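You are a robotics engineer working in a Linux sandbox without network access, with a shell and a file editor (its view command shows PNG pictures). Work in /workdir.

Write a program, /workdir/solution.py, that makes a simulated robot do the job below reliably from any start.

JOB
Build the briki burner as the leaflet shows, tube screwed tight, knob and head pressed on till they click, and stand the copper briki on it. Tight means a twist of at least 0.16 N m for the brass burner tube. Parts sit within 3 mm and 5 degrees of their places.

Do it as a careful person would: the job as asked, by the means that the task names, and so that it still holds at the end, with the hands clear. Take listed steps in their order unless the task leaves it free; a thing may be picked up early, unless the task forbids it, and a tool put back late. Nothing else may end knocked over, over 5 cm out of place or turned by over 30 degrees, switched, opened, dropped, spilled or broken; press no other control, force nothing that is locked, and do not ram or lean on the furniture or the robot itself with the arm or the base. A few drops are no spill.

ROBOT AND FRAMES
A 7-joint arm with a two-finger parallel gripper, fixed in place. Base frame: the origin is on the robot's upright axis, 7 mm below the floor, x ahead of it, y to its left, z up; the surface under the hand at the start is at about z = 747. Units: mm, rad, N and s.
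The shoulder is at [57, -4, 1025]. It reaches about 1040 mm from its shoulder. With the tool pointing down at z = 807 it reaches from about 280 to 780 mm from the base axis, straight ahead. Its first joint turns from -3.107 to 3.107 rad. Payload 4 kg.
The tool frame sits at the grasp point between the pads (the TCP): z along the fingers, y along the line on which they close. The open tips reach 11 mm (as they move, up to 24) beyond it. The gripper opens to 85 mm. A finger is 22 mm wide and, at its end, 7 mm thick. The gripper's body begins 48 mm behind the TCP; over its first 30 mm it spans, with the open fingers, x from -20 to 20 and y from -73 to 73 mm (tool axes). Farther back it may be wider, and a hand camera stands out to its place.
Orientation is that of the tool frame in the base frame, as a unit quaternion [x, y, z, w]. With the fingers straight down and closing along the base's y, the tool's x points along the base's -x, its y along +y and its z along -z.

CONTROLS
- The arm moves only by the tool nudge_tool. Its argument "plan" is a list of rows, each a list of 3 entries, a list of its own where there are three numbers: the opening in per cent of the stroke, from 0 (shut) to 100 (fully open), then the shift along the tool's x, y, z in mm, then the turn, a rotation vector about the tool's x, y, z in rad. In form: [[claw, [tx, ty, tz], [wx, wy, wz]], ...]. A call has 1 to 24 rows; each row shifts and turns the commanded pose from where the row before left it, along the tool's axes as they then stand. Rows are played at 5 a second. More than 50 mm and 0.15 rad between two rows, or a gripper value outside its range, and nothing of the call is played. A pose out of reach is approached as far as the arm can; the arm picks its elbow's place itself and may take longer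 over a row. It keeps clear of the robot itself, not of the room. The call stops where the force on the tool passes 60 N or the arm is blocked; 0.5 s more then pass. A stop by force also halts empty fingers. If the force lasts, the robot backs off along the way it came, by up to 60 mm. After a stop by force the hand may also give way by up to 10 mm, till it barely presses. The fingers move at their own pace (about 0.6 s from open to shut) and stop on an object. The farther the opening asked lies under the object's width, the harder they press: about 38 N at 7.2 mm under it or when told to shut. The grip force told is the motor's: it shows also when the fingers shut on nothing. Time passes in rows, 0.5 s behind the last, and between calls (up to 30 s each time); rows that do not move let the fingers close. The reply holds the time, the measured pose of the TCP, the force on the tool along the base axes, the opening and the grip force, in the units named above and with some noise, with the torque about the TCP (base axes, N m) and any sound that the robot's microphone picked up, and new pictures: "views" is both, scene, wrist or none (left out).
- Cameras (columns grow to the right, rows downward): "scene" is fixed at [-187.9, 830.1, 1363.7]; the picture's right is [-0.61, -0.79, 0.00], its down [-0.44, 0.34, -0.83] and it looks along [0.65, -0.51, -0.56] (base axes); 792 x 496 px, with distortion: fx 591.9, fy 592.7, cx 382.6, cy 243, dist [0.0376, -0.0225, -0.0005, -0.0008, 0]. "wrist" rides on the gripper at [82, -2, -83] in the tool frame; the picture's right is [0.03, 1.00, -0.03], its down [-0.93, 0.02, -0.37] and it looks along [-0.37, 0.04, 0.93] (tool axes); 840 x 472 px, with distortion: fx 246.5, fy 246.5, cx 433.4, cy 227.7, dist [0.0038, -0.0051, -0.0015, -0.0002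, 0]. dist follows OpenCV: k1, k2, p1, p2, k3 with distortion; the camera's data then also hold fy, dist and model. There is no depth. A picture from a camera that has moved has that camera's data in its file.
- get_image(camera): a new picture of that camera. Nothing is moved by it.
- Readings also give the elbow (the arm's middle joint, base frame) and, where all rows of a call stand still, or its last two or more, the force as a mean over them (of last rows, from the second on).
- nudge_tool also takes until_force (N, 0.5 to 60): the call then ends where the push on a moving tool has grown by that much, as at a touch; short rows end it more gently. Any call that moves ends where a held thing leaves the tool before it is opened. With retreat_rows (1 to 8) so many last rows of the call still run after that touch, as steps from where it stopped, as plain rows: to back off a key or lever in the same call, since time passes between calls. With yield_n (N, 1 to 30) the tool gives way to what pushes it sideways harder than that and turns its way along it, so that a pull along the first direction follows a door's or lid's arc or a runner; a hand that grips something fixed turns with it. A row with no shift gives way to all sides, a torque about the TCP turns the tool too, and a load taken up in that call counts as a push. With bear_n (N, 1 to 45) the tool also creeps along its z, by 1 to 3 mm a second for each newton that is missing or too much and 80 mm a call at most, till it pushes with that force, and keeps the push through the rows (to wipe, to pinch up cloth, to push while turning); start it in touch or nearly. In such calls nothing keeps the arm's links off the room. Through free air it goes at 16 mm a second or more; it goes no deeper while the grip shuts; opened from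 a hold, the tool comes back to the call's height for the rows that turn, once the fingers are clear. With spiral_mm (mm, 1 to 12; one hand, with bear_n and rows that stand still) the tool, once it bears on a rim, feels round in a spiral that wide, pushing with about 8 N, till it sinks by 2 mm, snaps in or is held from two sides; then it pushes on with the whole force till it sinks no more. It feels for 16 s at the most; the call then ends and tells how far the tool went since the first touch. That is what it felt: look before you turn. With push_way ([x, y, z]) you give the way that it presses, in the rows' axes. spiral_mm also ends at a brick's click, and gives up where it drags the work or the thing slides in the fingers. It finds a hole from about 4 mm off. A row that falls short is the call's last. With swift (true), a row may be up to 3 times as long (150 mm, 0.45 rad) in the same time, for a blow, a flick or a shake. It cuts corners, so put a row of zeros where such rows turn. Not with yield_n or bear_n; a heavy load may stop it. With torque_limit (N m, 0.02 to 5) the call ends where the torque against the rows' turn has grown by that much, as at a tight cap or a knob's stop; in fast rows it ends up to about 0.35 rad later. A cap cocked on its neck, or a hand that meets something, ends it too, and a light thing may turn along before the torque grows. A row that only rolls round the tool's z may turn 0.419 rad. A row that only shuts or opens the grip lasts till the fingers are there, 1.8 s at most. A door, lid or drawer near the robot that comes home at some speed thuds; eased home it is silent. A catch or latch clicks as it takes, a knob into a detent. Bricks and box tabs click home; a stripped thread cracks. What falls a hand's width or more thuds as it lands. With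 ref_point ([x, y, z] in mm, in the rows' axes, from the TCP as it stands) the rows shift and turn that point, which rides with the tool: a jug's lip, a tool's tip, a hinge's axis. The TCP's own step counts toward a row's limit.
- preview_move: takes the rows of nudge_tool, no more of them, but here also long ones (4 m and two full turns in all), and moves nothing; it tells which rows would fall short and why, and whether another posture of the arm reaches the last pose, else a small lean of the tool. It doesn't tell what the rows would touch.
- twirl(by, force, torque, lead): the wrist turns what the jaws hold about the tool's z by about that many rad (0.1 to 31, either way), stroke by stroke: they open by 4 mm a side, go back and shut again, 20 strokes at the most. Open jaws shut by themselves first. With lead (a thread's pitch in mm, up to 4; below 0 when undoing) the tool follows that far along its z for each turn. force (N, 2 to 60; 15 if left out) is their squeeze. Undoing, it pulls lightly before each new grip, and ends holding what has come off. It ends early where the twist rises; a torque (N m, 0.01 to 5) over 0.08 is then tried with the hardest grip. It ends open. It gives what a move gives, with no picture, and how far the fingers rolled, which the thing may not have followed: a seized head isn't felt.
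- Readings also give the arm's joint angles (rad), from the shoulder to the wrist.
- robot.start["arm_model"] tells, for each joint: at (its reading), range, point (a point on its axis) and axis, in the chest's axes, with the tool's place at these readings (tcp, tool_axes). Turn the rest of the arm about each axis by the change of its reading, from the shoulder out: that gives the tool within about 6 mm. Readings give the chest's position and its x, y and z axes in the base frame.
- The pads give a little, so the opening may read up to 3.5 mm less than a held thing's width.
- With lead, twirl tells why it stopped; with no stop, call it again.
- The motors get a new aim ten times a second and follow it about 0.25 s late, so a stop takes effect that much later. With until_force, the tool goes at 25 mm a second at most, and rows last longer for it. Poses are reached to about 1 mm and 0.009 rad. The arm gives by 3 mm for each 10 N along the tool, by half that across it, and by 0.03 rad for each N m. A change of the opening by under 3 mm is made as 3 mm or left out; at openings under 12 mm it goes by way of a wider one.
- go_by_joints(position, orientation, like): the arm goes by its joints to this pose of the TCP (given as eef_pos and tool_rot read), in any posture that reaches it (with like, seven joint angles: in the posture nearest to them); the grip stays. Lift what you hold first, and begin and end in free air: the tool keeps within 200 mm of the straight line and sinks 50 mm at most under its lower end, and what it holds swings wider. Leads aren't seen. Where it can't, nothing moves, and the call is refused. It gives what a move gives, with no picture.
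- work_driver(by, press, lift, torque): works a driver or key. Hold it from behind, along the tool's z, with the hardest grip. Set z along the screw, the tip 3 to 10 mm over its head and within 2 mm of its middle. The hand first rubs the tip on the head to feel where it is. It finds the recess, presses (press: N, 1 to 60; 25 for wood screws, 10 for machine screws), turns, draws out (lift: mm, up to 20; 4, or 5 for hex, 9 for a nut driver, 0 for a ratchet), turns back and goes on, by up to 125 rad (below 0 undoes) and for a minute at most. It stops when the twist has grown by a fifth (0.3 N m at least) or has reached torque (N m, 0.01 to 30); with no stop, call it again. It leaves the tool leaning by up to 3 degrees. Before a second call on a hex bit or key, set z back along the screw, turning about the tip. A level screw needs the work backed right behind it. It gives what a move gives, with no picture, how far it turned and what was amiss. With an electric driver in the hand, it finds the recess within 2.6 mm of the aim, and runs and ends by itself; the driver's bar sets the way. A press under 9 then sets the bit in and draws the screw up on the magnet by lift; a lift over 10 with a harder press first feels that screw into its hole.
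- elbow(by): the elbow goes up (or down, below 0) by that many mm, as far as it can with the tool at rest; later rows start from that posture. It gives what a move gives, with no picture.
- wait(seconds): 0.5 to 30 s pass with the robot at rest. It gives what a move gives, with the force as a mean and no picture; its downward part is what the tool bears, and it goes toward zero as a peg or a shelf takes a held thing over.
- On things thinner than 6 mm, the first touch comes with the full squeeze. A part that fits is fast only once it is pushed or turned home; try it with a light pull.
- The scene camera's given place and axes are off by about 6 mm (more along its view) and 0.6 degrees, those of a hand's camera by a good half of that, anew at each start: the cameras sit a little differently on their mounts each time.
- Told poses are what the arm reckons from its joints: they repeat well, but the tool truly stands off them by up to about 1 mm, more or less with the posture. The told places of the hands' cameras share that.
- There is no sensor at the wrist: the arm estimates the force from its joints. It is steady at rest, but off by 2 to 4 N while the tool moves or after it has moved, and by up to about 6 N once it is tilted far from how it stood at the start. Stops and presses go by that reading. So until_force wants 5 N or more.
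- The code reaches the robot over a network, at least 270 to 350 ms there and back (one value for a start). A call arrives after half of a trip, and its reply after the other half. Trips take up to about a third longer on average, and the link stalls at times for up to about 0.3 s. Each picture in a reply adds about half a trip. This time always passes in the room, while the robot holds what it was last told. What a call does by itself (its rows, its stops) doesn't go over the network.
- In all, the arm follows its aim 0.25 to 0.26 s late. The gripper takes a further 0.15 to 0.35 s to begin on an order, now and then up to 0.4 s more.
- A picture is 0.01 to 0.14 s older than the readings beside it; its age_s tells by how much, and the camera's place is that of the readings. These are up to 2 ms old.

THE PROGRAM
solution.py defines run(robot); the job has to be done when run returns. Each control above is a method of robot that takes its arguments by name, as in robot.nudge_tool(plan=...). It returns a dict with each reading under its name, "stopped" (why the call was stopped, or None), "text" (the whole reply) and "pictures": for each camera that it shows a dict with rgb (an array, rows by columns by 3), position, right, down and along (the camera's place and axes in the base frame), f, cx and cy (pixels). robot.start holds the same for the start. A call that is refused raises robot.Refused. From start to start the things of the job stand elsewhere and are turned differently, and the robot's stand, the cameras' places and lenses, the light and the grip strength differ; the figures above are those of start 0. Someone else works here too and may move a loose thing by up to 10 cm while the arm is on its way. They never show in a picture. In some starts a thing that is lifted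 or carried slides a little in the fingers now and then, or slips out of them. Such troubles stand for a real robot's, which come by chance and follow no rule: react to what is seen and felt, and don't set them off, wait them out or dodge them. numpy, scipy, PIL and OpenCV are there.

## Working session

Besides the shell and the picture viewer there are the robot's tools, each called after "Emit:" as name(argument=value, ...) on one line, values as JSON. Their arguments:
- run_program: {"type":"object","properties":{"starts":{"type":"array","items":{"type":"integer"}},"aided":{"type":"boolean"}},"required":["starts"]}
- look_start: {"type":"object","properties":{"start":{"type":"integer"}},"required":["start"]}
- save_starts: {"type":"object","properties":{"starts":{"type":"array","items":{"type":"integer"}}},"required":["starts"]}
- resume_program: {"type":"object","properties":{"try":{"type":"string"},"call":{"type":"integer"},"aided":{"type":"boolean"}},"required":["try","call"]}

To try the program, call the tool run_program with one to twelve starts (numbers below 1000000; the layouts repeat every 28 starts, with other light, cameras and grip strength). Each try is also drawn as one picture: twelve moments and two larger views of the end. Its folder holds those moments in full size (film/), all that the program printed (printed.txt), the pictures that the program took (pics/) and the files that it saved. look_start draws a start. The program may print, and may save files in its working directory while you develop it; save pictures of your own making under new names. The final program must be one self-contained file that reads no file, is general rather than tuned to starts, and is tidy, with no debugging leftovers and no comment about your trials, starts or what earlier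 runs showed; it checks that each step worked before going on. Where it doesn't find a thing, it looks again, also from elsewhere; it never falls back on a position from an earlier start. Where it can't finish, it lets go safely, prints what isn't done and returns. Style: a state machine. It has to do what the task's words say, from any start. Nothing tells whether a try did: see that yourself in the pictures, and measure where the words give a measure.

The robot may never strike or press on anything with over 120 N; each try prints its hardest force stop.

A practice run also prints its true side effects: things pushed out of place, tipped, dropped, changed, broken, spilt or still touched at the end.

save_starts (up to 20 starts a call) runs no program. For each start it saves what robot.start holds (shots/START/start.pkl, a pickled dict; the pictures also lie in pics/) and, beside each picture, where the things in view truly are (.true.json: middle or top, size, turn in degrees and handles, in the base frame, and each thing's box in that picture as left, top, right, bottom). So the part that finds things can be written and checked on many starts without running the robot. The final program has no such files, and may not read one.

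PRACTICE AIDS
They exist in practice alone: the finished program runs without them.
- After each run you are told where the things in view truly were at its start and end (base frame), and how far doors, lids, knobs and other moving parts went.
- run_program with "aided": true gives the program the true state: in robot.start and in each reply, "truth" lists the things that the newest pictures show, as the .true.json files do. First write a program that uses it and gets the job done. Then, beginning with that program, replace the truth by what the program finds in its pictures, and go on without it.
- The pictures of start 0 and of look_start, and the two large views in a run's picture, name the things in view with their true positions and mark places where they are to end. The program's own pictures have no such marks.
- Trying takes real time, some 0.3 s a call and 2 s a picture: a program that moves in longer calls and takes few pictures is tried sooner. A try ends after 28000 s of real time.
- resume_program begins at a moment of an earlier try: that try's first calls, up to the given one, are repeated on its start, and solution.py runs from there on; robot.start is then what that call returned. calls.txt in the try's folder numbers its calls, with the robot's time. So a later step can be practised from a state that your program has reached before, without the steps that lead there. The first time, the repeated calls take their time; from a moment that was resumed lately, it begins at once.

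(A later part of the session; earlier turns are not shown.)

```bash
cd /workdir; cat src/c_shapes.py src/d_fit.py
```

```text
# ---------------------------------------------------------------- shapes

def ring(radius, z, count=40):
    angle = np.arange(count) * TAU / count
    return np.c_[radius * np.cos(angle), radius * np.sin(angle), np.full(count, float(z))]


def lathed(*profile):
    """A convex solid of revolution from (radius, height) pairs."""
    return np.vstack([ring(radius, z) for radius, z in profile])


def oblong(length, width, z):
    return np.array([[-1, -1, 0], [1, -1, 0], [1, 1, 0], [-1, 1, 0]]) * [length / 2, width / 2, 0] + z * Z


def box(xs, ys, zs):
    return np.array(list(itertools.product(xs, ys, zs)), float)


def plate(outline, thickness):
    return np.array([(x, side * thickness / 2, z) for x, z in outline for side in (-1, 1)])


def rod(start, end, radius):
    """A round bar between two (x, z) points."""
    slope = about_y(np.arctan2(end[0] - start[0], end[1] - start[1]))
    return np.vstack([ring(radius, 0, 16) @ slope.T + [x, 0, z] for x, z in (start, end)])


def spread_out(points, count):
    """So many of the points, as far from each other as may be."""
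    chosen, gap = [], norm(points - points.mean(0))
    for _ in range(count):
        chosen.append(points[gap.argmax()])
        gap = np.minimum(gap, norm(points - chosen[-1]))
    return np.array(chosen)


def skin_of(solids, spacing):
    """Points about so far apart on the surface of solids."""
    points = []
    for solid in solids:
        for a, b, c in solid[ConvexHull(solid).simplices]:
            u, v = np.meshgrid(*(np.linspace(0, 1, int(2 * norm(end - a) / spacing) + 2) for end in (b, c)))
            points.append(a + np.outer(u[u + v <= 1], b - a) + np.outer(v[u + v <= 1], c - a))
    points = np.vstack([*solids, *points])
    return points[np.unique(np.rint(points / spacing), axis=0, return_index=True)[1]]


class Shape:
    """What a thing looks like, in its own frame (z up from its foot).

    solids: convex pieces, whose joint outline is looked for where it is more than floor above their lowest point.
    paint: the name of its colour.
    marks: loops on faces that look up, or at height 0 on the underside;
        each with +1 if it is brighter outside, -1 if inside, else 0.
    """

    def __init__(self, solids, paint, marks=(), floor=-1.0):
        self.solids, self.paint, self.marks, self.floor = solids, paint, marks, floor

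    def scaled(self, scale):
        return Shape([scale * solid for solid in self.solids], self.paint,
                     [(scale * loop, sign) for loop, sign in self.marks], scale * self.floor)

    def above(self, floor):
        return Shape(self.solids, self.paint, self.marks, floor)

    def at(self, pose):
        return [pose(solid) for solid in self.solids]

    def corners(self):
        return np.vstack(self.solids)

    def faces(self):
        return [np.unique(ConvexHull(solid).equations.round(4), axis=0) for solid in self.solids]

    def distance(self, points):
        """About how far points lie outside; below 0 they are inside."""
        return np.min([(points @ face[:, :3].T + face[:, 3]).max(-1) for face in self.faces], 0)

    def skin(self):
        return skin_of(self.solids, 3)

    def probes(self):
        """Points spread just under the surface."""
        low, high = self.corners.min(0), self.corners.max(0)
        points = np.random.default_rng(0).uniform(low, high, (6000, 3))
        depth, floor = -self.distance(points), min(low[2] + self.floor, high[2])
        return spread_out(points[(depth > 1.5) & (depth < 5) & (points[:, 2] > floor - 5)], 48)


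# The tank's x axis points at its valve stem, a support's away from its arm, the briki's along its handle.
TANK_RADIUS, TANK_TOP = 75.0, 46.5
STEM, STEM_TOP = np.array([50.5, 0.0, 50.3]), 63.2
BOSS_TOP, STUD_TOP = 62.7, 74.7
SOCKET_FLOOR, SOCKET_TOP = 47.0, 72.2
SOCKETS = [Pose(57.9 * heading(angle), about_z(angle)) for angle in np.radians([60, 180, -60])]
KNURL_RADIUS, TUBE_SHOULDER, TUBE_LENGTH = 14.8, 45.5, 60.0
SUPPORT_LENGTH, SUPPORT_THICKNESS = 96.0, 6.3
BLOCK_TOP, SLOT_FLOOR, SLOT_PITCH, SLOT_LEAN = 27.7, 7.6, 42.2, -0.05
BRIKI_RIM, BRIKI_HEIGHT = 31.3, 78.0

SLEEVES = [socket(box((-10, 10), (-6.8, 6.8), (TANK_TOP, SOCKET_TOP))) for socket in SOCKETS]
DRUM = lathed((TANK_RADIUS, 6), (TANK_RADIUS, 42), (74.2, 45), (71.5, TANK_TOP))
SHAPES = {
    "tank": Shape([DRUM, *SLEEVES, lathed((13, TANK_TOP), (13, BOSS_TOP), (5, STUD_TOP))], "blue"),
    "drum": Shape([DRUM], "blue", floor=14),
    "sockets": Shape(SLEEVES, "steel", [(socket(oblong(13.5, 7.15, SOCKET_TOP)), 1) for socket in SOCKETS]
                     + [(socket(oblong(19.9, 13.6, SOCKET_TOP)), -1) for socket in SOCKETS], floor=np.inf),
    "knob": Shape([lathed((13.5, 0), (13.5, 16), (12.8, 18.6), (11.5, 20))], "black", [(ring(3.4, 0), 1)]),
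    "tube": Shape([lathed((KNURL_RADIUS, 0), (KNURL_RADIUS, 16)), lathed((10.6, 16), (10.6, TUBE_SHOULDER)),
                   lathed((6.3, TUBE_SHOULDER), (6.3, 58.5), (5.2, TUBE_LENGTH))], "brass"),
    "shield": Shape([lathed((40.3, 0), (40.3, 16.8))], "steel",
                    [(ring(40.3, 16.8), 0), (ring(7.35, 2.8), 0), (ring(40.3, 0), 0), (ring(7.35, 0), 0)], floor=16),
    "head": Shape([lathed((16.6, 0), (16.6, 14)), lathed((17.9, 14), (17.9, 17.3), (12, 19), (1, 20))], "brass",
                  [(ring(17.8, 17.1), 0), (ring(16.6, 0), 0), (ring(6.7, 0), 1)], floor=15),
    "support": Shape([plate([(-6.35, 0), (6.35, 0), (6.35, 92), (2.3, 96), (-6.35, 96)], SUPPORT_THICKNESS),
                      plate([(-6.35, 84.5), (-6.35, 96), (-35.85, 96), (-35.85, 89.7)], SUPPORT_THICKNESS)], "black"),
    "block": Shape([box((-36.85, 36.85), (-63.3, 63.3), (0, BLOCK_TOP))], "wood",
                   [(oblong(73.7, 126.6, BLOCK_TOP), 0)], floor=24),
    "briki": Shape([lathed((35, 0), (38.5, 5), (39, 14), (36.5, 32), (28.5, 60)),
                    lathed((28.5, 60), (BRIKI_RIM, BRIKI_HEIGHT - 1), (BRIKI_RIM, BRIKI_HEIGHT)),
                    rod((29, 61), (46, 73), 2.7), rod((46, 73), (71, 84), 2.7), rod((71, 84), (125, 104), 6)],
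                   "copper", [(ring(BRIKI_RIM - 0.6, BRIKI_HEIGHT), 0)]),
}


def resting(kind, *leans):
    """The poses of a thing on the table, for leans given as its tilt and its turn about its own axis, in degrees."""
    turns = [about_y(tilt) @ about_z(spin) for tilt, spin in np.radians(leans)]
    return [Pose(-(SHAPES[kind].corners @ R[2]).min() * Z, R) for R in turns]


# The ways in which things can rest on the table, the usual one first.
RESTS = {
    "block": resting("block", (0, 0)),
    "knob": resting("knob", (0, 0), (90, 0), (180, 0)),
    "tube": resting("tube", (98.3, 0), (0, 0)),
    "shield": resting("shield", (0, 0), (90, 0), (180, 0)),
    "head": resting("head", (0, 0), (82, 0), (180, 0)),
    "support": resting("support", (90, 90), (90, -90), (71.8, 180), (90, 0)),
    "briki": resting("briki", (0, 0), (97, 80), (97, -80)),
}


def finger_solids(opening):
    """The fingers, their links and the palm in the tool frame."""
    tip, half = tip_reach(opening), opening / 2
    knuckle = box((-20, 20), (half + 3, half + 25), [tip - 44])
    finger = [box((-11, 11), (half, half + 7.5), (tip - 38, tip)),
              np.vstack([box((-8, 8), (half + 5, half + 11), [tip - 3]),
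                         box((-11, 11), (half + 1, half + 16), [tip - 44])]),
              np.vstack([knuckle, box((-14, 14), (half + 20, half + 36), [tip - 62]),
                         box((-20, 20), (8, 66), [-85])])]
    return finger + [solid * [1, -1, 1] for solid in finger] + [box((-21, 21), (-30, 30), (-85, -47))]


@functools.cache
def hand_balls(opening):
    """The hand as balls (x, y, z, radius) in the tool frame: fingers, links, body, cameras and wrist."""
    solids = finger_solids(opening)
    fingers, links = skin_of(solids[0:2] + solids[3:5], 5), skin_of([solids[2], *solids[5:]], 12)
    return np.vstack([np.c_[fingers, np.zeros(len(fingers))], np.c_[links, np.full(len(links), 2)],
                      [(0, 0, -z, 46) for z in range(125, 320, 30)], [(-35, 0, -120, 32), (55, 0, -115, 26)],
                      [(85, y, -95, 30) for y in (-10, 10)], [(70, y, -160, 27) for y in (-30, 0, 30)]])


# ---------------------------------------------------------------- pictures

def log_colours(rgb):
    """Red over green, blue over green and brightness, as logarithms."""
    level = np.log(np.maximum(rgb, 0) + 8.0)
    return np.stack([level[..., 0] - level[..., 1], level[..., 2] - level[..., 1], level.mean(-1)], -1)


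def ramp(value, none, full):
    return np.clip((value - none) / (full - none), 0, 1)


# Each paint: how well log colours, taken against the table's, match it; and the way they change into it.
PAINTS = {
    "table": (lambda r, b, v: ramp(abs(r), 0.085, 0.045) * ramp(abs(b), 0.17, 0.09), (0, 0, 0)),
    "slate": (lambda r, b, v: ramp(b - r, 0.1, 0.18) * ramp(b - r, 0.75, 0.6), (0, 0, 0)),
    "blue": (lambda r, b, v: ramp(b - r, 0.3, 0.6), (-0.5, 1, 0)),
    "brass": (lambda r, b, v: ramp(r - b + 0.3 * np.maximum(v, 0), 0.3, 0.65), (1, -0.4, 0.1)),
    "black": (lambda r, b, v: ramp(r, 0.04, 0.1) * ramp(b, -0.5, -0.25) * ramp(v, 0.25, -0.1), (0.5, 0.3, -1)),
    "steel": (lambda r, b, v: ramp(r, 0.02, 0.07) * ramp(b, -0.1, 0) * ramp(v, -0.1, 0.15), (0.7, 0.5, 0.6)),
    "wood": (lambda r, b, v: ramp(r - b, 0.15, 0.3) * ramp(b, -0.6, -0.4) * ramp(v, -0.6, -0.3), (1, -0.3, 0.5)),
    "copper": (lambda r, b, v: ramp(r, 0.07, 0.14) * ramp(v - r, 0.35, 0.05), (1, -0.2, -0.1)),
}
# Highlights outshine the outlines of these, so only their redness is gone by.
GLEAMING = ("brass", "copper")


def mean_of(arrays):
    return np.concatenate([[0.0], *arrays]).mean()


def hull(points):
    """Indices of the convex hull of 2D points; the inside lies to the left of its edges."""
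    return cv2.convexHull(points.astype(np.float32), returnPoints=False)[:, 0]


def depth_within(polygon, points):
    """How far points lie inside a convex polygon; below 0 they are outside."""
    edge = np.roll(polygon, -1, 0) - polygon
    inward = unit(np.c_[-edge[:, 1], edge[:, 0]])
    return (points @ inward.T - (polygon * inward).sum(1)).min(-1)


class View:
    """A picture and its camera. mount is the shared correction of the hand camera's given place."""

    FIELD = 1.45

    def __init__(self, picture, mount=None, tool=None, opening=None):
        self.image = cv2.GaussianBlur(picture["rgb"].astype(np.float32), (0, 0), 0.7)
        self.size = np.array(self.image.shape[1::-1])
        self.focal = np.array([picture["f"], picture.get("fy", picture["f"])])
        self.middle = np.array([picture["cx"], picture["cy"]])
        self.distortion = np.array(picture.get("dist", np.zeros(5)), float)
        self.given = Pose(picture["position"], np.column_stack([picture[k] for k in ("right", "down", "along")]))
        self.mount = np.zeros(6) if mount is None else mount
        self.tool = tool
        self.beside_fingers = self.uncovered([tool(solid) for solid in finger_solids(opening)] if tool else [], 3)

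    @property
    def camera(self):
        return self.given @ Pose(self.mount[:3], turn(self.mount[3:]))

    def flat(self, points):
        """Where points fall on the plane one unit before the lens."""
        local = self.camera.inverse()(points)
        return local[..., :2] / np.maximum(local[..., 2:], 1.0)

    def pixels_of(self, flat):
        k1, k2, p1, p2, _ = self.distortion
        x, y = flat[..., 0], flat[..., 1]
        r = np.minimum(x * x + y * y, self.FIELD ** 2)
        gain = 1 + k1 * r + k2 * r * r
        return self.middle + self.focal * np.stack([x * gain + 2 * p1 * x * y + p2 * (r + 2 * x * x),
                                                    y * gain + 2 * p2 * x * y + p1 * (r + 2 * y * y)], -1)

    def project(self, points):
        return self.pixels_of(self.flat(points))

    def uncovered(self, solids, margin):
        """A mask of the pixels that these solids leave free."""
        mask = np.ones(self.image.shape[:2], np.uint8)
        for solid in solids:
            flat = self.flat(solid)
            outline = [self.pixels_of(flat[hull(flat)]).astype(np.int32)]
            cv2.fillPoly(mask, outline, 0)
            cv2.polylines(mask, outline, True, 0, 2 * margin)
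        return mask

    def shows(self, points, screens=()):
        """Which points are in the picture and not covered by the fingers or by the screens."""
        flat = self.flat(points)
        pixels = self.pixels_of(flat)
        inside = (norm(flat) < self.FIELD) & ((pixels > 4) & (pixels < self.size - 5)).all(-1)
        index = np.where(inside[..., None], pixels, 0).astype(int)
        mask = self.beside_fingers & self.uncovered(screens, 3) if len(screens) else self.beside_fingers
        return inside & (mask[index[..., 1], index[..., 0]] > 0)

    def sample(self, pixels, image=None):
        pixels = pixels.astype(np.float32)
        return cv2.remap(self.image if image is None else image, pixels[..., 0], pixels[..., 1],
                         cv2.INTER_LINEAR, borderMode=cv2.BORDER_REPLICATE)

    def table_colour(self):
        colours = log_colours(self.image[::4, ::4]).reshape(-1, 3)
        green = colours[(colours[:, 0] < 0.03) & (colours[:, 0] + colours[:, 1] < -0.15) & (colours[:, 2] > 3.7)]
        if not len(green):
            return np.median(colours, 0)
        return np.median(green[green[:, 1] < np.percentile(green[:, 1], 12) + 0.1], 0)

    def colours(self, pixels):
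        """The log colours at rows of pixels, taken against the table's."""
        return log_colours(self.sample(pixels)) - self.table_colour

    def painted(self, pixels, paint):
        return PAINTS[paint][0](*np.moveaxis(self.colours(pixels), -1, 0))

    def paint_on(self, points, paint, screens):
        """How well each of the points that are shown matches a paint."""
        return self.painted(self.project(points)[None], paint)[0][self.shows(points, screens)]

    def table_round(self, points):
        """How well the picture matches the table just outside the outline of points."""
        points = points[hull(self.flat(points))]
        pixels = self.project(points)
        return self.painted((pixels + 5 * unit(pixels - pixels.mean(0)))[None], "table")[0][self.shows(points)]


class Edges:
    """Points on the edges of a shape that one view shows, and where the picture has those edges."""

    STEP = 0.25

    def __init__(self, view, shape, pose, screens):
        self.view, self.paint = view, shape.paint
        flats = [view.flat(solid) for solid in shape.at(pose)]
        corners = [hull(flat) for flat in flats]
        loops = [(solid[index], 0, True) for solid, index in zip(shape.solids, corners)]
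        if (view.camera.p - pose.p) @ pose.axis > 0:
            loops += [(loop[::-1], sign, False) for loop, sign in shape.marks if loop[0, 2] > 0]
        else:
            loops += [(loop, sign, False) for loop, sign in shape.marks if loop[0, 2] == 0]
        floor = pose(shape.corners)[:, 2].min() + shape.floor
        found = [np.zeros((0, 7))]
        for number, (loop, sign, outline) in enumerate(loops):
            points, normals = self.along(loop, pose)
            keep = np.ones(len(points), bool)
            if outline:
                keep = pose(points)[:, 2] > floor
                beyond = view.flat(pose(points)) + normals * 1.5 / view.focal[0]
                for other, (flat, index) in enumerate(zip(flats, corners)):
                    if other != number:
                        keep &= depth_within(flat[index], beyond) < 0
            found.append(np.c_[points, normals, np.tile([sign, outline], (len(points), 1))][keep])
        found = np.vstack(found)
        self.expected = len(found)
        found = found[view.shows(pose(found[:, :3]), screens)]
        self.points, self.normals, self.signs, self.outline = found[:, :3], found[:, 3:5], found[:, 5:6], found[:, 6:]
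        self.pixels = view.project(pose(self.points))

    def along(self, loop, pose):
        """Points about 3 pixels apart along a loop, with their outward normals in the picture."""
        closed = np.vstack([loop, loop[:1]])
        legs = np.diff(self.view.flat(pose(closed)), axis=0) * self.view.focal
        run = np.r_[0, np.cumsum(norm(legs))]
        count = int(np.clip(run[-1] / 3, 8, 160))
        at = (np.arange(count) + 0.5) * run[-1] / count
        leg = np.searchsorted(run, at) - 1
        share = (at - run[leg]) / (run[leg + 1] - run[leg])
        return closed[leg] + share[:, None] * (closed[leg + 1] - closed[leg]), unit(legs[leg][:, ::-1] * [1, -1])

    def strengths(self, reach, by_tone):
        """Offsets along the normals, and how strong an edge of the right kind lies at each."""
        offsets = np.arange(-reach - 0.75, reach + 0.8, self.STEP)
        lines = self.pixels[:, None] + self.normals[:, None] * offsets[:, None]
        aside = self.normals[:, None, ::-1] * [1, -1]
        rgb = sum(self.view.sample(lines + k * aside) for k in (-1, 0, 1)) / 3
        change = (rgb[:, 6:] - rgb[:, :-6]) / (rgb.mean((1, 2), keepdims=True) + 20)
        of_mark = np.where(self.signs == 0, norm(change), 1.7 * self.signs * change[..., 0])
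        tone = log_colours(rgb) @ PAINTS[self.paint][1]
        inward = tone[:, :-6] - tone[:, 6:]
        if by_tone:
            of_outline = 2 * inward
        elif self.paint in GLEAMING:
            of_outline = 4 * (change[..., 1] - change[..., 0])
        else:
            of_outline = norm(change) * (inward > 0)
        return offsets[3:-3], np.where(self.outline, of_outline, of_mark)

    def match(self, slide, reach):
        """Slides the whole pattern to where it fits best, then takes the best edge within reach of each point."""
        offsets, strength = self.strengths(slide + reach, by_tone=slide > 0)
        centre = np.zeros(len(self.points))
        if slide:
            shifts = np.mgrid[-slide:slide + 1, -slide:slide + 1].reshape(2, -1).T
            shifts = shifts[norm(shifts) <= slide]
            index = np.rint((self.normals @ shifts.T - offsets[0]) / self.STEP).astype(int)
            score = np.take_along_axis(np.tanh(strength / 0.4), index, 1).mean(0)
            centre = self.normals @ shifts[np.argmax(score * (1 - 0.15 * norm(shifts) / slide))]
        strength = np.where(abs(offsets - centre[:, None]) <= reach, strength, 0)
        peak = strength.max(1, keepdims=True)
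        near_peak = abs(offsets - offsets[strength.argmax(1)][:, None]) <= 1
        weight = np.maximum(strength - 0.75 * peak, 1e-9) * near_peak
        self.offsets = (weight * offsets).sum(1) / weight.sum(1)
        self.seen = peak[:, 0] > 0.06

    def misses(self, pose):
        """How many pixels each seen edge lies from where the pose puts it."""
        moved = self.view.project(pose(self.points)) - self.pixels
        return ((moved * self.normals).sum(1) - self.offsets)[self.seen]


class Fit:
    """Fits a shape to views. place turns parameters into a pose; spread tells how far each may stray from 0.

    quality is the share of the visible edge points that the pictures bear out,
    count is their number, and shown their share of all edge points.
    inside tells how well the thing has its paint, outside how much bare table is seen round it.
    """

    def __init__(self, views, shape, place, spread, slide=10, screens=()):
        spread = np.array(spread, float)
        values = np.zeros(len(spread))
        for slide, reach in ((slide, 4), (slide // 2, 3), (0, 2), (0, 1.5)):
            edges = self.edges(views, shape, place(values * spread), screens, slide, reach)
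            if edges:
                values = self.solve(edges, place, values, spread, reach / 3)
        self.values = values * spread
        self.pose = place(self.values)
        edges = self.edges(views, shape, self.pose, screens, 0, 3.5)
        self.count = sum(len(e.points) for e in edges)
        self.shown = self.count / max(1, sum(e.expected for e in edges))
        self.quality = sum((e.seen & (abs(e.offsets) < 1.1)).sum() for e in edges) / max(self.count, 12)
        self.inside = mean_of(e.view.paint_on(self.pose(shape.probes), shape.paint, screens) for e in edges)
        self.outside = mean_of(e.view.table_round(self.pose(shape.corners)) for e in edges)

    @staticmethod
    def edges(views, shape, pose, screens, slide, reach):
        edges = [Edges(view, shape, pose, screens) for view in views]
        edges = [e for e in edges if len(e.points) >= 6]
        for e in edges:
            e.match(slide, reach)
        return edges

    @staticmethod
    def solve(edges, place, values, spread, softness):
        def residuals(values):
            pose = place(values * spread)
            miss = np.concatenate([e.misses(pose) for e in edges]) / softness
            return np.r_[np.sign(miss) * np.sqrt(np.log1p(miss ** 2)), values]

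        return least_squares(residuals, values, method="lm", max_nfev=15 * (len(values) + 1)).x
```

```bash
cd /workdir; cat src/e_find.py src/f_bench.py
```

```text
# ---------------------------------------------------------------- finding things

def level(pose):
    """Parameters for a fit: a shift, then a turn about the upright."""
    return lambda values: Pose(pose.p + values[:3], about_z(values[3]) @ pose.R)


def paint_share(views, points, paint):
    """How well the views that show them match a paint at rows of points."""
    total = weight = 0
    for view in views:
        shown = view.shows(points)
        total = total + shown * view.painted(view.project(points), paint)
        weight = weight + shown
    return total / (weight + 0.1)


def grid(centre, reach, step):
    offsets = np.arange(-reach, reach + step / 2, step)
    return centre + offsets[:, None, None] * X + offsets[None, :, None] * Y


def blobs(views, paint, centre, reach, radius, count):
    """The places round centre, at its height, where a patch of a paint stands out best."""
    step = float(np.clip(radius / 4, 3, 8))
    points = grid(centre, reach + 2 * radius, step)
    share = paint_share(views, points, paint)
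    table = paint_share(views, points, "table")
    inner, outer = 0.5 * radius / step, 1.2 * radius / step
    score = ((ndimage.gaussian_filter(share, inner) - 0.8 * ndimage.gaussian_filter(share, outer))
             * ramp(ndimage.gaussian_filter(table, outer), 0.05, 0.4))
    peaks = ((score == ndimage.maximum_filter(score, 2 * int(radius / step) + 1)) & (score > 0.08)
             & (norm(points - centre) < reach))
    return points[peaks][np.argsort(-score[peaks])[:count]]


def nearest_views(views, point, count=3):
    showing = [view for view in views if view.shows(point + ring(15, 0, 6)).all()]
    return sorted(showing, key=lambda view: norm(view.camera.p - point))[:count]


def best_overlap(views, shape, rest, spot, radius, yaws):
    """The pose near a spot in which a resting shape is best covered by its paint."""
    probes = rest(shape.probes)
    middle = probes.mean(0) * [1, 1, 0]
    places = grid(spot, 0.6 * radius, 0.15 * radius).reshape(-1, 3)
    turned = np.array([(probes - middle) @ about_z(yaw).T for yaw in yaws])
    points = (places[:, None, None] + turned).reshape(-1, len(probes), 3)
    score = paint_share(views, points, shape.paint).mean(1).reshape(len(places), len(yaws))
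    place, yaw = np.unravel_index(np.argmax(score - 0.02 * norm(places - spot)[:, None] / radius), score.shape)
    return Pose(places[place], about_z(yaws[yaw])) @ (rest + -middle)


def search(views, shape, rest, centre, reach, is_round, rise=0.0):
    """Fits of a shape resting on the table within reach of centre, which lies on the table."""
    probes = rest(shape.probes)
    radius = np.sqrt(ConvexHull(probes[:, :2]).volume / np.pi) + 1
    height = np.percentile(probes[:, 2], 60) * Z
    length, width = np.ptp(probes[:, :2], axis=0)
    sectors = [[0.0]] if is_round else np.arange(0, TAU, TAU / 36).reshape(2 if length > 1.5 * width else 9, -1)
    fits = []
    for spot in blobs(views, shape.paint, centre + height, reach, radius, 8 if reach > 250 else 4):
        near = nearest_views(views, spot)
        if not near:
            continue
        for yaws in sectors:
            guess = best_overlap(near, shape, rest, spot - height, radius, yaws)
            fits.append(Fit(near, shape, level(guess), (10, 10, rise, 0 if is_round else 0.3), 6))
    return fits


def face_tank(views, pose, scale):
    """Turns a tank's pose so that its sockets and its stem are where the views have them."""
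    yaws = np.arange(0, TAU, TAU / 240)
    rims = np.vstack([socket(oblong(16.7, 10.4, SOCKET_TOP)) for socket in SOCKETS])
    holes = np.vstack([socket(oblong(6, 1, SOCKET_TOP)) for socket in SOCKETS])
    score = 0
    for points, weights in ((rims, (1, -1, 1)), (holes, (0, 0, -1)), (STEM + ring(4, 1, 6), (1, -1, 0))):
        turned = np.array([Pose(pose.p, about_z(yaw))(scale * points) for yaw in yaws])
        for view in views:
            values = view.colours(view.project(turned)) @ weights
            score = score + ((values - np.median(values)) * view.shows(turned)).mean(1)
    return Pose(pose.p, about_z(yaws[np.argmax(score)]))


def face_briki(views, pose, scale):
    """Turns a briki's pose so that its handle is where the views have a warm-coloured streak, if they have one."""
    yaws = np.arange(0, TAU, TAU / 360)
    score = np.zeros(len(yaws))
    for start, end, aside, weights in (((36, 0, 66), (46, 0, 73), 6, (1, -1, 0.5)),
                                       ((46, 0, 73), (68, 0, 83), 6, (2, -2, 1)),
                                       ((76, 0, 86), (120, 0, 102), 11, (2, 0, 0))):
        lines = [scale * (np.linspace(start, end, 8) + side * aside * Y) for side in (0, -1, 1)]
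        turned = [np.array([Pose(pose.p, about_z(yaw))(line) for yaw in yaws]) for line in lines]
        for view in views:
            middle, left, right = (view.colours(view.project(points)) @ weights for points in turned)
            score += (np.maximum(middle - np.maximum(left, right), 0) * view.shows(turned[0])).mean(1)
    return Pose(pose.p, about_z(yaws[np.argmax(score)])) if score.max() > 0.8 else pose


def calibrate(views, guess, scale, rise):
    """Finds the tank's pose and scale, and corrects the hand camera's mount, from views all round the tank.

    rise tells how far off the guess may be in height.
    """
    drum, sockets = SHAPES["drum"].scaled(scale), SHAPES["sockets"].scaled(scale)
    edges, poses = [], []
    for view in views:
        fit = max((Fit([view], drum, level(guess + up * Z), (20, 20, 20, 0), slide=14) for up in (-20, 0, 20)),
                  key=lambda fit: fit.quality * fit.inside)
        fit = Fit([view], sockets, level(face_tank([view], fit.pose, scale)), (10, 10, 10, 0.1), slide=4)
        if fit.quality > 0.6 and fit.shown > 0.5:
            edges += Fit.edges([view], sockets, fit.pose, (), 0, 1.5)
            poses.append(fit.pose)
    if len(edges) < 3:
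        raise Setback("the tank's sockets were not made out")
    mount, start = views[0].mount, Pose(guess.p, poses[0].R)

    def place(values):
        mount[:] = values[5:]
        return Pose(start.p + values[:3], about_z(values[3]) @ start.R * (1 + values[4]))

    spread = np.array([30, 30, rise, 0.3, 0.1, 4, 4, 4, 0.006, 0.006, 0.006])
    values = np.zeros(len(spread))
    for softness in (10, 2, 0.5):
        values = Fit.solve(edges, place, values, spread, softness)
    edges = Fit.edges([e.view for e in edges], sockets, place(values * spread), (), 0, 2.5)
    values = Fit.solve(edges, place, values, spread, 0.5) * spread
    pose = place(values)
    agreement = [(abs(e.misses(pose)) < 1).sum() / len(e.points) for e in edges]
    dbg('calib', len(edges), np.array(agreement), mount[:3], mount[3:] * 1000, pose.p, scale * (1 + values[4]))
    if min(agreement) < 0.5:
        mount[:] = 0
        raise Setback("the views of the tank do not agree")
    return Pose(pose.p, about_z(pose.yaw)), scale * (1 + values[4])


def filled(mask):
    """The convex hull of a mask."""
    whole = np.zeros(mask.shape, np.uint8)
    if mask.any():
        cv2.fillConvexPoly(whole, cv2.convexHull(cv2.findNonZero(mask.astype(np.uint8))), 1)
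    return whole > 0


def largest(mask):
    labels, _ = ndimage.label(mask)
    return mask & (labels == np.argmax(np.bincount(labels.ravel(), mask.ravel())))


class Clutter:
    """Heights of everything on the work table and its neighbour that is no part of the job."""

    CELL, TALL = 5.0, 300.0
    GLASS_RADIUS, GLASS_HEIGHT = 38.5, 92.0

    def __init__(self, views, centre, known):
        self.cells = grid(centre, 750, self.CELL)
        pixels = [view.project(self.cells) for view in views]
        shown = [view.shows(self.cells) for view in views]
        green, slate = ([ndimage.binary_opening(seen & (view.painted(at, paint) > 0.5))
                        for view, at, seen in zip(views, pixels, shown)] for paint in ("table", "slate"))
        self.table = filled(largest(np.any(green, 0)))
        neighbour = filled(largest(np.any(slate, 0) & ~self.table))
        bare = [g & self.table | b & neighbour for g, b in zip(green, slate)]
        open_to_view = np.any([view.shows(self.cells, known) for view in views], 0)
        taken = open_to_view & ~np.any(bare, 0)
        self.elbow_room = self.CELL * ndimage.distance_transform_edt(self.table & ~ndimage.binary_opening(taken))
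        limit = self.easel_heights(taken)
        taken = ndimage.binary_opening(taken & (self.table | neighbour), np.ones((4, 4)))
        self.heights = taken * np.minimum(self.carved(views, bare), limit)
        for glass in self.glasses(views, centre, known):
            under = norm((self.cells - glass)[..., :2]) < self.GLASS_RADIUS + 4
            if (open_to_view & (self.table | neighbour))[under].mean() > 0.7:
                self.heights[under] = np.maximum(self.heights[under], self.GLASS_HEIGHT + 4)
        lowest = ndimage.minimum_filter(self.heights, 3)
        walls = [self.cells[(lowest <= z) & (self.heights > z)] + z * Z for z in np.arange(0, self.TALL, 10)]
        self.tree = cKDTree(np.vstack([*walls, (self.cells + self.heights[..., None] * Z)[self.heights > 0]]))

    def easel_heights(self, taken):
        """A bound on the heights: what is as wide as a leaflet's easel slopes up away from the robot."""
        wide = ndimage.distance_transform_edt(ndimage.distance_transform_edt(taken) < 16) < 24
        index = np.indices(taken.shape)
        outward = np.moveaxis(unit(self.cells[..., :2]), -1, 0)
        behind = np.cumprod([ndimage.map_coordinates(taken, index - k * outward, order=0) for k in range(32)], 0)
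        return np.where(wide, 40 + 1.7 * self.CELL * behind.sum(0), self.TALL)

    def carved(self, views, bare):
        """For each cell, the least height at which some view sees bare table behind it."""
        heights = np.full(self.table.shape, self.TALL)
        for view, mask in zip(views, bare):
            eye = view.camera.p - self.cells[0, 0]
            for z in np.arange(20, min(self.TALL, 0.8 * eye[2]), 10):
                gain = eye[2] / (eye[2] - z)
                behind = ndimage.affine_transform(mask, np.eye(2) * gain, eye[:2] / self.CELL * (1 - gain), order=0)
                heights[behind] = np.minimum(heights[behind], z + 10)
        return heights

    def glasses(self, views, centre, known):
        """Drinking glasses hide no table; they are found by edges that run round at the height of their rims."""
        points = grid(centre + self.GLASS_HEIGHT * Z, 600, 2.0)
        offsets = grid(np.zeros(3), 44, 2.0)
        rim = 1.0 * (abs(norm(offsets) - self.GLASS_RADIUS) < 3)
        across = rim * np.exp(2j * np.arctan2(offsets[..., 1], offsets[..., 0]))
        total = weight = 0
        for view in views:
            red = np.log(view.sample(view.project(points))[..., 0] + 8)
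            slope = np.gradient(red, axis=0) + 1j * np.gradient(red, axis=1)
            shown = view.shows(points, known) * np.exp(-(norm(points - view.camera.p) / 450) ** 2)
            total = total + shown * slope ** 2 / (abs(slope) ** 2 + 0.012 ** 2)
            weight = weight + shown
        score = ((cv2.filter2D(total.real, -1, across.real) + cv2.filter2D(total.imag, -1, across.imag))
                 / (cv2.filter2D(weight, -1, rim) + 0.2 * rim.sum()))
        return points[(score == ndimage.maximum_filter(score, 31)) & (score > 0.38)]

    def bare_radius(self, point):
        """How far the table is bare round a point."""
        index = np.rint((point - self.cells[0, 0])[:2] / self.CELL).astype(int)
        return self.elbow_room[tuple(np.clip(index, 0, len(self.table) - 1))]


# ---------------------------------------------------------------- what is known of the bench

SUPPORTS = ["support 1", "support 2", "support 3"]
ROUND = ("knob", "tube", "shield", "head")


def kind_of(name):
    return name.split()[0]


def is_round(kind, pose):
    """Whether a thing in this pose looks the same from all sides."""
    return kind in ROUND and abs(pose.axis[2]) > 0.99


def belief(fit):
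    return fit.quality * fit.inside * fit.outside


class Bench:
    """The table's height, the scale of the set, and the place of each thing that is not in the hand.

    A place is the name of the thing's carrier, or None for the table, and its pose on that.
    """

    def __init__(self):
        self.centre = np.array([550.0, 330.0, 742.0])
        self.mount = np.zeros(6)
        self.places = {}
        self.clutter = None
        self.rescale(0.95)

    @property
    def table(self):
        return self.centre[2]

    def rescale(self, scale):
        self.scale = scale
        self.shapes = {kind: shape.scaled(scale) for kind, shape in SHAPES.items()}

    def sized(self, pose):
        return Pose(self.scale * pose.p, pose.R)

    def shape(self, name):
        return self.shapes[kind_of(name)]

    def below(self, point):
        return np.array([point[0], point[1], self.table])

    def pose_at(self, carrier, pose):
        return self.pose(carrier) @ pose if carrier else pose

    def pose(self, name):
        return self.pose_at(*self.places[name])

    def carrier(self, name):
        return self.places[name][0]

    def put(self, name, pose, carrier=None):
        self.places[name] = carrier, self.pose(carrier).inverse() @ pose if carrier else pose

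    def riders(self, carrier):
        return [name for name in self.places if self.carrier(name) == carrier]

    def is_vacant(self, carrier, pose, name):
        """Whether no other thing than the named one is at a place."""
        return all(norm(self.places[other][1].p - pose.p) > 12 for other in self.riders(carrier) if other != name)

    def solids(self, names):
        return [solid for name in names for solid in self.shape(name).at(self.pose(name))]

    def middle(self, name):
        return self.pose(name)(self.shape(name).probes.mean(0))

    def top(self, *names):
        return np.vstack(self.solids(names))[:, 2].max()

    def slots(self, lean):
        """The poses in which a support can stand in the block: for each slot, both ways round."""
        return [[self.sized(Pose([0, k * SLOT_PITCH, SLOT_FLOOR], about_z(yaw) @ about_y(lean)))
                 for yaw in (0, np.pi)] for k in (-1, 0, 1)]

    # ------------------------------------------------------------ measuring a thing where it was last seen

    def faced(self, name, views, pose):
        """The pose, with the handle put right if it is that of the briki standing up."""
        if name == "briki" and pose.tilt < 0.1:
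            return face_briki(nearest_views(views, pose.p + 70 * Z), pose, self.scale)
        return pose

    def sight(self, name, view, screens=()):
        """Measures a thing where it was last seen; tells whether it is there."""
        pose, screens = self.faced(name, [view], self.pose(name)), [*screens, *self.solids(self.riders(name))]
        if name == "tank":
            return self.sight_tank([view], screens, 0.01) > 0
        if self.carrier(name) == "block":
            return self.sight("block", view) and self.slotted([view], self.pose(name)) > 0.3
        turns = not is_round(kind_of(name), pose)
        fit = Fit([view], self.shape(name), level(pose), (4, 4, 0, 0.05 * turns), 8, screens)
        dbg('sight', name, fit.values, 'q %.2f in %.2f shown %.2f' % (fit.quality, fit.inside, fit.shown), err=(self, name, fit.pose))
        if fit.quality * fit.inside < (0.5 if name == "block" else 0.2):
            return False
        self.put(name, fit.pose, self.carrier(name))
        return True

    def sight_tank(self, views, screens, play):
        """Measures the tank by its sockets, with so much play in its turn; tells how many points bear it out.

        Where the sockets are hidden, the tank's outline tells whether it has stayed.
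        """
        place = level(self.pose("tank"))
        fit = Fit(views, self.shapes["sockets"], place, (3, 3, 0, play), 5, screens)
        dbg('tank', fit.values, 'q %.2f n %d shown %.2f' % (fit.quality, fit.count, fit.shown), err=(self, "tank", fit.pose))
        if fit.count < 20:
            fit = Fit(views, self.shapes["drum"], place, (5, 5, 0, 0), 5, screens)
            dbg('drum', fit.values, 'q %.2f n %d in %.2f' % (fit.quality, fit.count, fit.inside))
            return int(fit.quality * fit.inside > 0.25 and norm(fit.values) < 3)
        if fit.quality < 0.7:
            return 0
        self.put("tank", fit.pose)
        return fit.quality * fit.count

    def sight_seated(self, name, views):
        """How well views bear out a part on or just above its seat, from 0 to 1, and its pose."""
        kind, shape = kind_of(name), self.shape(name)
        if kind == "support":
            shape = shape.above(self.scale * (SOCKET_TOP - SOCKET_FLOOR + 5))
        spread = (4, 4, 0, 0.02) if kind == "briki" else (0.5, 0.5, 6, 0)
        fit = Fit(views, shape, level(self.faced(name, views, self.pose(name))), spread, 6)
        dbg('seated', name, fit.values, 'q %.2f in %.2f shown %.2f' % (fit.quality, fit.inside, fit.shown), len(views), err=(self, name, fit.pose))
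        return fit.quality * fit.inside * (fit.shown > 0.3), fit.pose

    def slotted(self, views, pose):
        """How well views bear out a support that stands in the block at this pose, or leans aside from it."""
        shape = self.shapes["support"].above(self.scale * (BLOCK_TOP - SLOT_FLOOR + 6))
        fits = [Fit(views, shape, level(pose @ Pose(R=turn(lean * X))), (1, 1, 1, 0.03), 3) for lean in (0, -0.06, 0.06)]
        return max(fit.quality * fit.inside for fit in fits)

    # ------------------------------------------------------------ searching

    def spot(self, name, views, centre, reach, screens=(), may_be_upset=True):
        """Searches views for a thing resting within reach of centre; tells how sure it is of it, from 0 to 1."""
        if name == "tank":
            return float(self.spot_tank(views, centre, reach, screens))
        kind, options = kind_of(name), []
        for number, rest in enumerate(RESTS[kind]):
            weight = 0.85 if number and kind in ("knob", "shield", "head") else 1
            for fit in search(views, self.shape(name), self.sized(rest), self.below(centre), reach, is_round(kind, rest)):
                is_nut = kind == "head" and not number and self.is_pierced(views, fit.pose)
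                if belief(fit) > 0.25 and fit.shown > 0.6 and self.is_vacant(None, fit.pose, name) and not is_nut:
                    options.append((weight * belief(fit), fit.pose))
            if options and not may_be_upset:
                break
        dbg('spot', name, [(p.p.round().tolist(), round(np.degrees(p.tilt)), round(float(b), 2)) for b, p in sorted(options, key=by_rating)[::-1][:3]], err=options and (self, name, max(options, key=by_rating)[1]))
        sureness, pose = max(options, key=by_rating, default=(0, None))
        if options:
            self.put(name, self.faced(name, views, pose))
        return sureness

    def spot_drum(self, views, centre, reach, rise):
        """Where the tank stands, but not how it is turned; rise tells how far off the table's height may be."""
        fits = search(views, self.shapes["drum"], Pose(), self.below(centre), reach, True, rise)
        best = max(fits, key=belief, default=None)
        dbg('spot drum', best and (best.pose.p, belief(best)))
        return Pose(self.below(best.pose.p)) if best and belief(best) > 0.1 else None

    def spot_tank(self, views, centre, reach, screens):
        found = self.spot_drum(views, centre, reach, 0)
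        if not found:
            return False
        views, options = nearest_views(views, found.p + 70 * Z), []
        for pose in (Pose(found.p, self.pose("tank").R), face_tank(views, found, self.scale)):
            self.put("tank", pose)
            support = self.sight_tank(views, [*screens, *self.solids(self.riders("tank"))], 0.1)
            options.append((support * (0.8 if options else 1), self.pose("tank")))
        support, pose = max(options, key=by_rating)
        self.put("tank", pose)
        return support > 0

    def spot_supports(self, names, views):
        """Gives the names to the supports that stand in the block."""
        views = nearest_views(views, self.middle("block") + 50 * Z)
        found = [max(((self.slotted(views, self.pose_at("block", pose)), pose) for pose in ways), key=by_rating)
                 for ways in self.slots(SLOT_LEAN)]
        dbg('slots', np.array([score for score, _ in found]))
        for name in self.riders("block"):
            del self.places[name]
        places = [("block", pose) for score, pose in sorted(found, key=by_rating, reverse=True) if score > 0.4]
        self.places.update(zip([name for name in names if name not in self.places], places))

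    def is_pierced(self, views, pose):
        """Whether a round brass thing is dark in the middle, as a nut is."""
        top = pose.p + 18 * self.scale * Z
        dips = [np.median(view.colours(view.project(top + ring(8, 0, 12))[None])[..., 2])
                - view.colours(view.project(grid(top, 3, 1)))[..., 2].min() for view in nearest_views(views, top)]
        return bool(dips) and np.mean(dips) > 0.5


class Room:
    """Tells how near the robot comes to the things on the bench."""

    AMPLE = 30.0

    def __init__(self, bench, kinematics, without=()):
        self.table, self.kinematics = bench.table, kinematics
        skins = [bench.pose(name)(bench.shape(name).skin) for name in bench.places if name not in without]
        self.trees = [(cKDTree(np.vstack(skins)), 0.0)] if skins else []
        if bench.clutter:
            self.trees.append((bench.clutter.tree, 6.0))

    def gap(self, points, radii=0.0):
        bound = np.max(radii) + self.AMPLE + 6
        return min([self.AMPLE] + [(tree.query(points, distance_upper_bound=bound)[0] - radii).min() - doubt
                                   for tree, doubt in self.trees])

    def clearance(self, pose, opening):
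        """The least gap round the hand and forearm; below 0 if they touch the table."""
        q = self.kinematics.postures(pose)[0]
        balls = hand_balls(round(opening))
        points = np.vstack([pose(balls[:, :3]), np.linspace(*self.kinematics.chain(q)[:2], 8)])
        radii = np.r_[balls[:, 3], np.full(8, 55)]
        if (points[:, 2] - radii).min() < self.table + 0.5:
            return -1.0
        return min(self.gap(points[pick], radii[pick]) for pick in (radii < 10, radii >= 10))

    def hardship(self, poses, opening):
        """A cost for taking the hand through poses; infinite if it can't be done."""
        slack = min(self.kinematics.slack(pose) for pose in poses)
        clearance = self.AMPLE
        for pose in poses:
            if slack < 0 or clearance < 2:
                break
            clearance = min(clearance, self.clearance(pose, opening))
        if slack < 0 or clearance < 2:
            return np.inf
        roll = abs(self.kinematics.solve(poses[0])[6])
        return 2 * max(0, 0.35 - slack) + 5 / clearance - 5 / self.AMPLE + 0.05 * roll
```

```bash
cd /workdir; cat src/g_grasp.py src/h_hand.py
```

```text
# ---------------------------------------------------------------- grasps

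class Grasp:
    """The pads' middle line runs through point along R's z, and the tips reach up to depth beyond it.

    point and R are in the frame of a part that stands at pose; the tips keep above the height floor.
    """

    def __init__(self, pose, floor, point, R, width, depth, least, play=18.0, cost=0.0):
        self.width, self.opening = width, min(STROKE, width + play)
        self.slant = np.arccos(np.clip(-R[2, 2], -1, 1))
        down = -(pose.R @ R)[2]
        lowest = pose(point)[2] - 11 * abs(down[0]) - (self.opening / 2 + 7.5) * abs(down[1])
        reach = min(depth, (lowest - floor) / max(down[2], 0.1))
        self.is_sound = reach >= least and down[2] > 0.5 and abs(down[1]) < 0.3
        self.tool = Pose(point + R[:, 2] * (reach - tip_reach(width)), R)
        self.cost = cost + 0.3 * self.slant + 1.5 * abs(down[1]) + 0.7 * np.arccos(min(down[2], 1))


def grasps_of(kind, pose, scale, table):
    """The ways to take a part that stands at pose, the best first."""
    def turned(yaws, slants):
        return [fingers_down(yaw) @ about_y(slant) for yaw in np.radians(yaws) for slant in np.radians(slants)]

    all_round, any_slant, s = np.arange(0, 360, 15), np.arange(-180, 180, 7.5), scale
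    if kind == "support":
        found = [Grasp(pose, table + 1.5, s * np.array(point), R, SUPPORT_THICKNESS * s, 14, 8 - 5 * pose.tilt, cost=cost)
                 for R in turned((0, 180), any_slant) for point, cost in (((1, 0, 73), 0), ((-2, 0, 84), 0.5))]
        for R in turned((90, 270), any_slant):
            # One that lies flat is too thin for slanted pads, but for their lower corners.
            aside = 10 * np.sign((pose.R @ R)[2, 0].round(2)) * R[:, 0] * (abs(pose.R[2, 1]) > 0.9)
            found += [Grasp(pose, table + 1, s * np.array([-14.75, 0, 91]) + aside, R, 42.2 * s, 9, 0, 14, 2.0),
                      Grasp(pose, table + 1, s * 68 * Z + aside, R, 12.7 * s, 9, 0, 14, 1.0)]
    elif kind == "briki" and pose.tilt < 1:
        found = [Grasp(pose, table + 3, s * 77 * Z, R, 2 * BRIKI_RIM * s, 14, 8, 20, 0.5 * abs(R[1, 1]))
                 for R in turned(all_round, any_slant)]
    elif kind == "briki":
        found = [Grasp(pose, table + 3, s * 20 * Z, R, 77.5 * s, 12, 5) for R in turned(all_round, any_slant)]
    else:
        height, width, depth, least = {"knob": (12 * s, 27 * s, 7, 0), "head": (15.5 * s, 35.8 * s, 10, 3),
                                       "shield": (11 * s, 80.6 * s, 8, 0),
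                                       "tube": (16 * s + 15.5, 21.2 * s, 9, -2)}[kind]
        yaws = all_round if abs(pose.axis[2]) > 0.9 else np.add.outer((0, 180), np.arange(-16, 17, 4)).ravel()
        found = [Grasp(pose, table + 1.5, height * Z, R, width, depth, least) for R in turned(yaws, any_slant)]
    return sorted((grasp for grasp in found if grasp.is_sound), key=lambda grasp: grasp.cost)


def cheapest(options, hardship):
    """The option, of (cost, option) pairs in rising order, with the least cost plus hardship."""
    least, best = np.inf, None
    for cost, option in options:
        if cost >= least:
            break
        total = cost + hardship(option)
        if total < least:
            least, best = total, option
    return least, best


# ---------------------------------------------------------------- going about and looking

def aimed(target, yaw, slant, distance):
    """The tool's pose that has the hand camera looking at target."""
    R = fingers_down(yaw) @ about_y(slant)
    return Pose(target - R @ (CAMERA_IN_TOOL + distance * about_y(-0.3)[:, 2]), R)


class Hand:
    """Takes the hand about the bench clear of everything, and keeps the bench's places up to date."""

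    SURVEY = ((38, 520), (10, 520), (12, 720), (36, 720), (60, 720), (66, 520))

    def __init__(self, robot, bench):
        self.robot, self.bench = robot, bench
        self.arm = Arm(robot)
        self.kinematics = self.arm.kinematics
        self.load = None
        self.hold = None

    def room(self, *without):
        return Room(self.bench, self.kinematics, without)

    def carried(self):
        return self.arm.pose @ self.hold

    def take(self, name, grasp):
        """Notes that a thing is in the fingers, which have centred it between them."""
        hold = self.arm.pose.inverse() @ self.bench.pose(name)
        self.load, self.hold = name, hold + -hold(grasp.tool.p)[1] * Y
        del self.bench.places[name]

    def leave(self, place):
        """Notes that what was in the fingers is now at a place."""
        if self.load:
            self.bench.places[self.load] = place
        self.load = None

    def screens(self):
        return self.bench.shape(self.load).at(self.carried()) if self.load else []

    def look(self):
        picture = self.robot.get_image(camera="wrist")["pictures"]["wrist"]
        dbg(truth_of=self)
        return View(picture, self.bench.mount, self.arm.pose, self.arm.width)

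    def travel(self, goal):
        """Goes to the goal: straight if it is near, else up, across by the joints, and down."""
        arm, kinematics, room = self.arm, self.kinematics, self.room()
        load = self.hold(self.bench.shape(self.load).skin[::4]) if self.load else np.zeros((1, 3))

        def is_clear(poses, margin):
            return all(min(room.clearance(pose, arm.width), room.gap(pose(load)),
                           pose(load)[:, 2].min() - room.table) > margin for pose in poses)

        def can_swing(first, last, margin):
            way = np.linspace(first, last, int(abs((last - first) * [6, 6, 3, 4, 3, 3, 1]).max() / 0.15) + 2)
            return kinematics.leeway(last) > -0.1 and is_clear((kinematics.chain(q)[2] for q in way), margin)

        here = arm.aim
        twist = turn_of(here.R.T @ goal.R)
        line = [Pose(here.p + t * (goal.p - here.p), here.R @ turn(t * twist)) for t in np.linspace(0.1, 1, 10)]
        posture = kinematics.nearest(goal, arm.joints)
        if (norm(twist) < 0.4 and abs(posture - arm.joints).max() < 0.7 and posture[5] * arm.joints[5] > 0
                and kinematics.leeway(posture) >= 0 and is_clear(line, 10)):
            arm.move(goal)
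            return
        for height in min(here.p[2], goal.p[2]) + np.arange(0, 400, 20):
            start, end = (kinematics.raised(pose, max(0, height - pose.p[2])) for pose in (here, goal))
            last = kinematics.nearest(end, kinematics.solve(goal))
            if not can_swing(kinematics.nearest(start, arm.joints), last, 18):
                continue
            arm.move(start)
            if not can_swing(arm.joints, last, 12):
                continue
            try:
                for q in kinematics.legs(arm.joints, last)[:-1]:
                    arm.swing(kinematics.chain(q)[2], q)
                arm.swing(end, last)
            except Refusal:
                here = arm.aim
                continue
            arm.move(goal)
            return
        raise Setback("there is no clear way for the hand")

    def free_spots(self, name):
        """(cost, spot) for some bare places on the table within easy reach, those near a thing first."""
        bench, room = self.bench, self.room(name)
        near = self.carried().p if self.load else bench.middle(name)
        spots = [bench.below(self.kinematics.shoulder + radius * heading(angle))
                 for radius in range(420, 640, 30) for angle in np.radians(np.arange(5, 70, 3))]
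        gaps = [(room.gap([spot + 25 * Z], 50), spot) for spot in spots if bench.clutter.bare_radius(spot) > 40]
        options = sorted(((norm(spot - near) / 400 + (room.AMPLE - gap) / 50, spot)
                          for gap, spot in gaps if gap > 0), key=by_rating)
        apart = []
        for cost, spot in options:
            if all(norm(spot - other) > 55 for _, other in apart):
                apart.append((cost, spot))
        return apart[:8]

    def pressing(self, points, room):
        """The best pose that has the shut finger tips on one of the (cost, point) options."""
        options = []
        for (cost, point), yaw, slant in itertools.product(points, np.arange(-3, 3.1, 0.5), (0, 0.15, 0.3)):
            R = fingers_down(self.arm.pose.yaw + yaw) @ about_y(slant)
            tip = [-9 * (slant > 0), 0, tip_reach(0)]
            options.append((cost + 0.1 * abs(yaw) + 8 * slant, Pose(point - R @ tip, R)))
        pose = cheapest(sorted(options, key=by_rating),
                        lambda pose: room.hardship([pose + 4 * Z, pose + 35 * Z], 0))[1]
        if pose is None:
            raise Setback("there is no room for the fingers")
        return pose

    def touch_table(self):
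        """The height of the table, by feel."""
        arm = self.arm
        touch = self.pressing(self.free_spots("tank"), self.room())
        arm.grip(0)
        self.travel(touch + 20 * Z)
        if not arm.feel(touch + -12 * Z, 6) or abs(arm.pose.p[2] - touch.p[2]) > 7:
            raise Setback("the table was not felt where it was seen")
        height = arm.pose.p[2] - touch.p[2] + self.bench.table
        arm.rise(40)
        return height

    def viewpoint(self, target, distance, turn_by=0.0, slant=0.3):
        """A free pose that looks at target about as asked."""
        room, yaw = self.room(), self.kinematics.outward(target) + turn_by
        changes = sorted(itertools.product((0, 0.4, -0.4, 0.8, -0.8), (0, 0.15, -0.15, 0.3, -0.3), (0, 40, 80, 160)),
                         key=lambda change: abs(np.array(change)) @ [1, 2, 0.01])
        for more_yaw, more_slant, farther in changes:
            pose = self.kinematics.raised(aimed(target, yaw + more_yaw, slant + more_slant, distance + farther), 0)
            if self.kinematics.slack(pose) >= 0 and room.clearance(pose, self.arm.width) > 22:
                return pose
        raise Setback("there is no free place to look from")

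    def look_at(self, target, distance, turn_by=0.0, slant=0.3):
        self.travel(self.viewpoint(target, distance, turn_by, slant))
        return self.look()

    def survey(self, offset=0):
        """Views of the whole bench from high above it."""
        arm, views = self.arm, []
        rise = self.bench.table + 330 - arm.pose.p[2]
        if rise > 10:
            arm.move(self.kinematics.raised(arm.pose, rise))
        for angle, radius in self.SURVEY:
            yaw = np.radians(angle + offset)
            target = self.bench.below(self.kinematics.shoulder + radius * heading(yaw))
            pose = aimed(target, yaw, 0.3 if radius < 600 else 0.45, 440)
            arm.swing(pose, self.kinematics.solve(pose))
            views.append(self.look())
        return views

    def looks_round(self, name):
        """Views of a thing's place from above, then from one side after another."""
        for distance, turn_by, slant in ((260, 0, 0.3), (280, 1.2, 0), (280, -1.2, 0), (400, 0, 0.5)):
            yield self.look_at(self.bench.middle(name), distance + (90 if self.load else 0), turn_by, slant)

    def confirm(self, name):
        """The pose of a part on its seat, once the views together bear it out; None if they don't."""
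        views = []
        for view in itertools.chain([self.look()], self.looks_round(name)):
            views.append(view)
            sureness, pose = self.bench.sight_seated(name, views)
            if sureness > (0.65, 0.6, 0.5, 0.45, 0.38)[len(views) - 1] and len(views) > 2 * (name == "briki"):
                return pose
        return None

    def find(self, name):
        """Looks for a thing round its last place till it is sure of it; tells whether it is there."""
        views = []
        for view in self.looks_round(name):
            views.append(view)
            sureness = self.bench.spot(name, views[-1:] if self.load else views,
                                       self.bench.middle(name), 200, self.screens())
            if sureness > (0.7, 0.5, 0.35, 0)[len(views) - 1]:
                return True
        return False

    def sight(self, name):
        """Measures a thing from where the hand is; tells whether it is still in its place."""
        return self.bench.sight(name, self.look(), self.screens())
```

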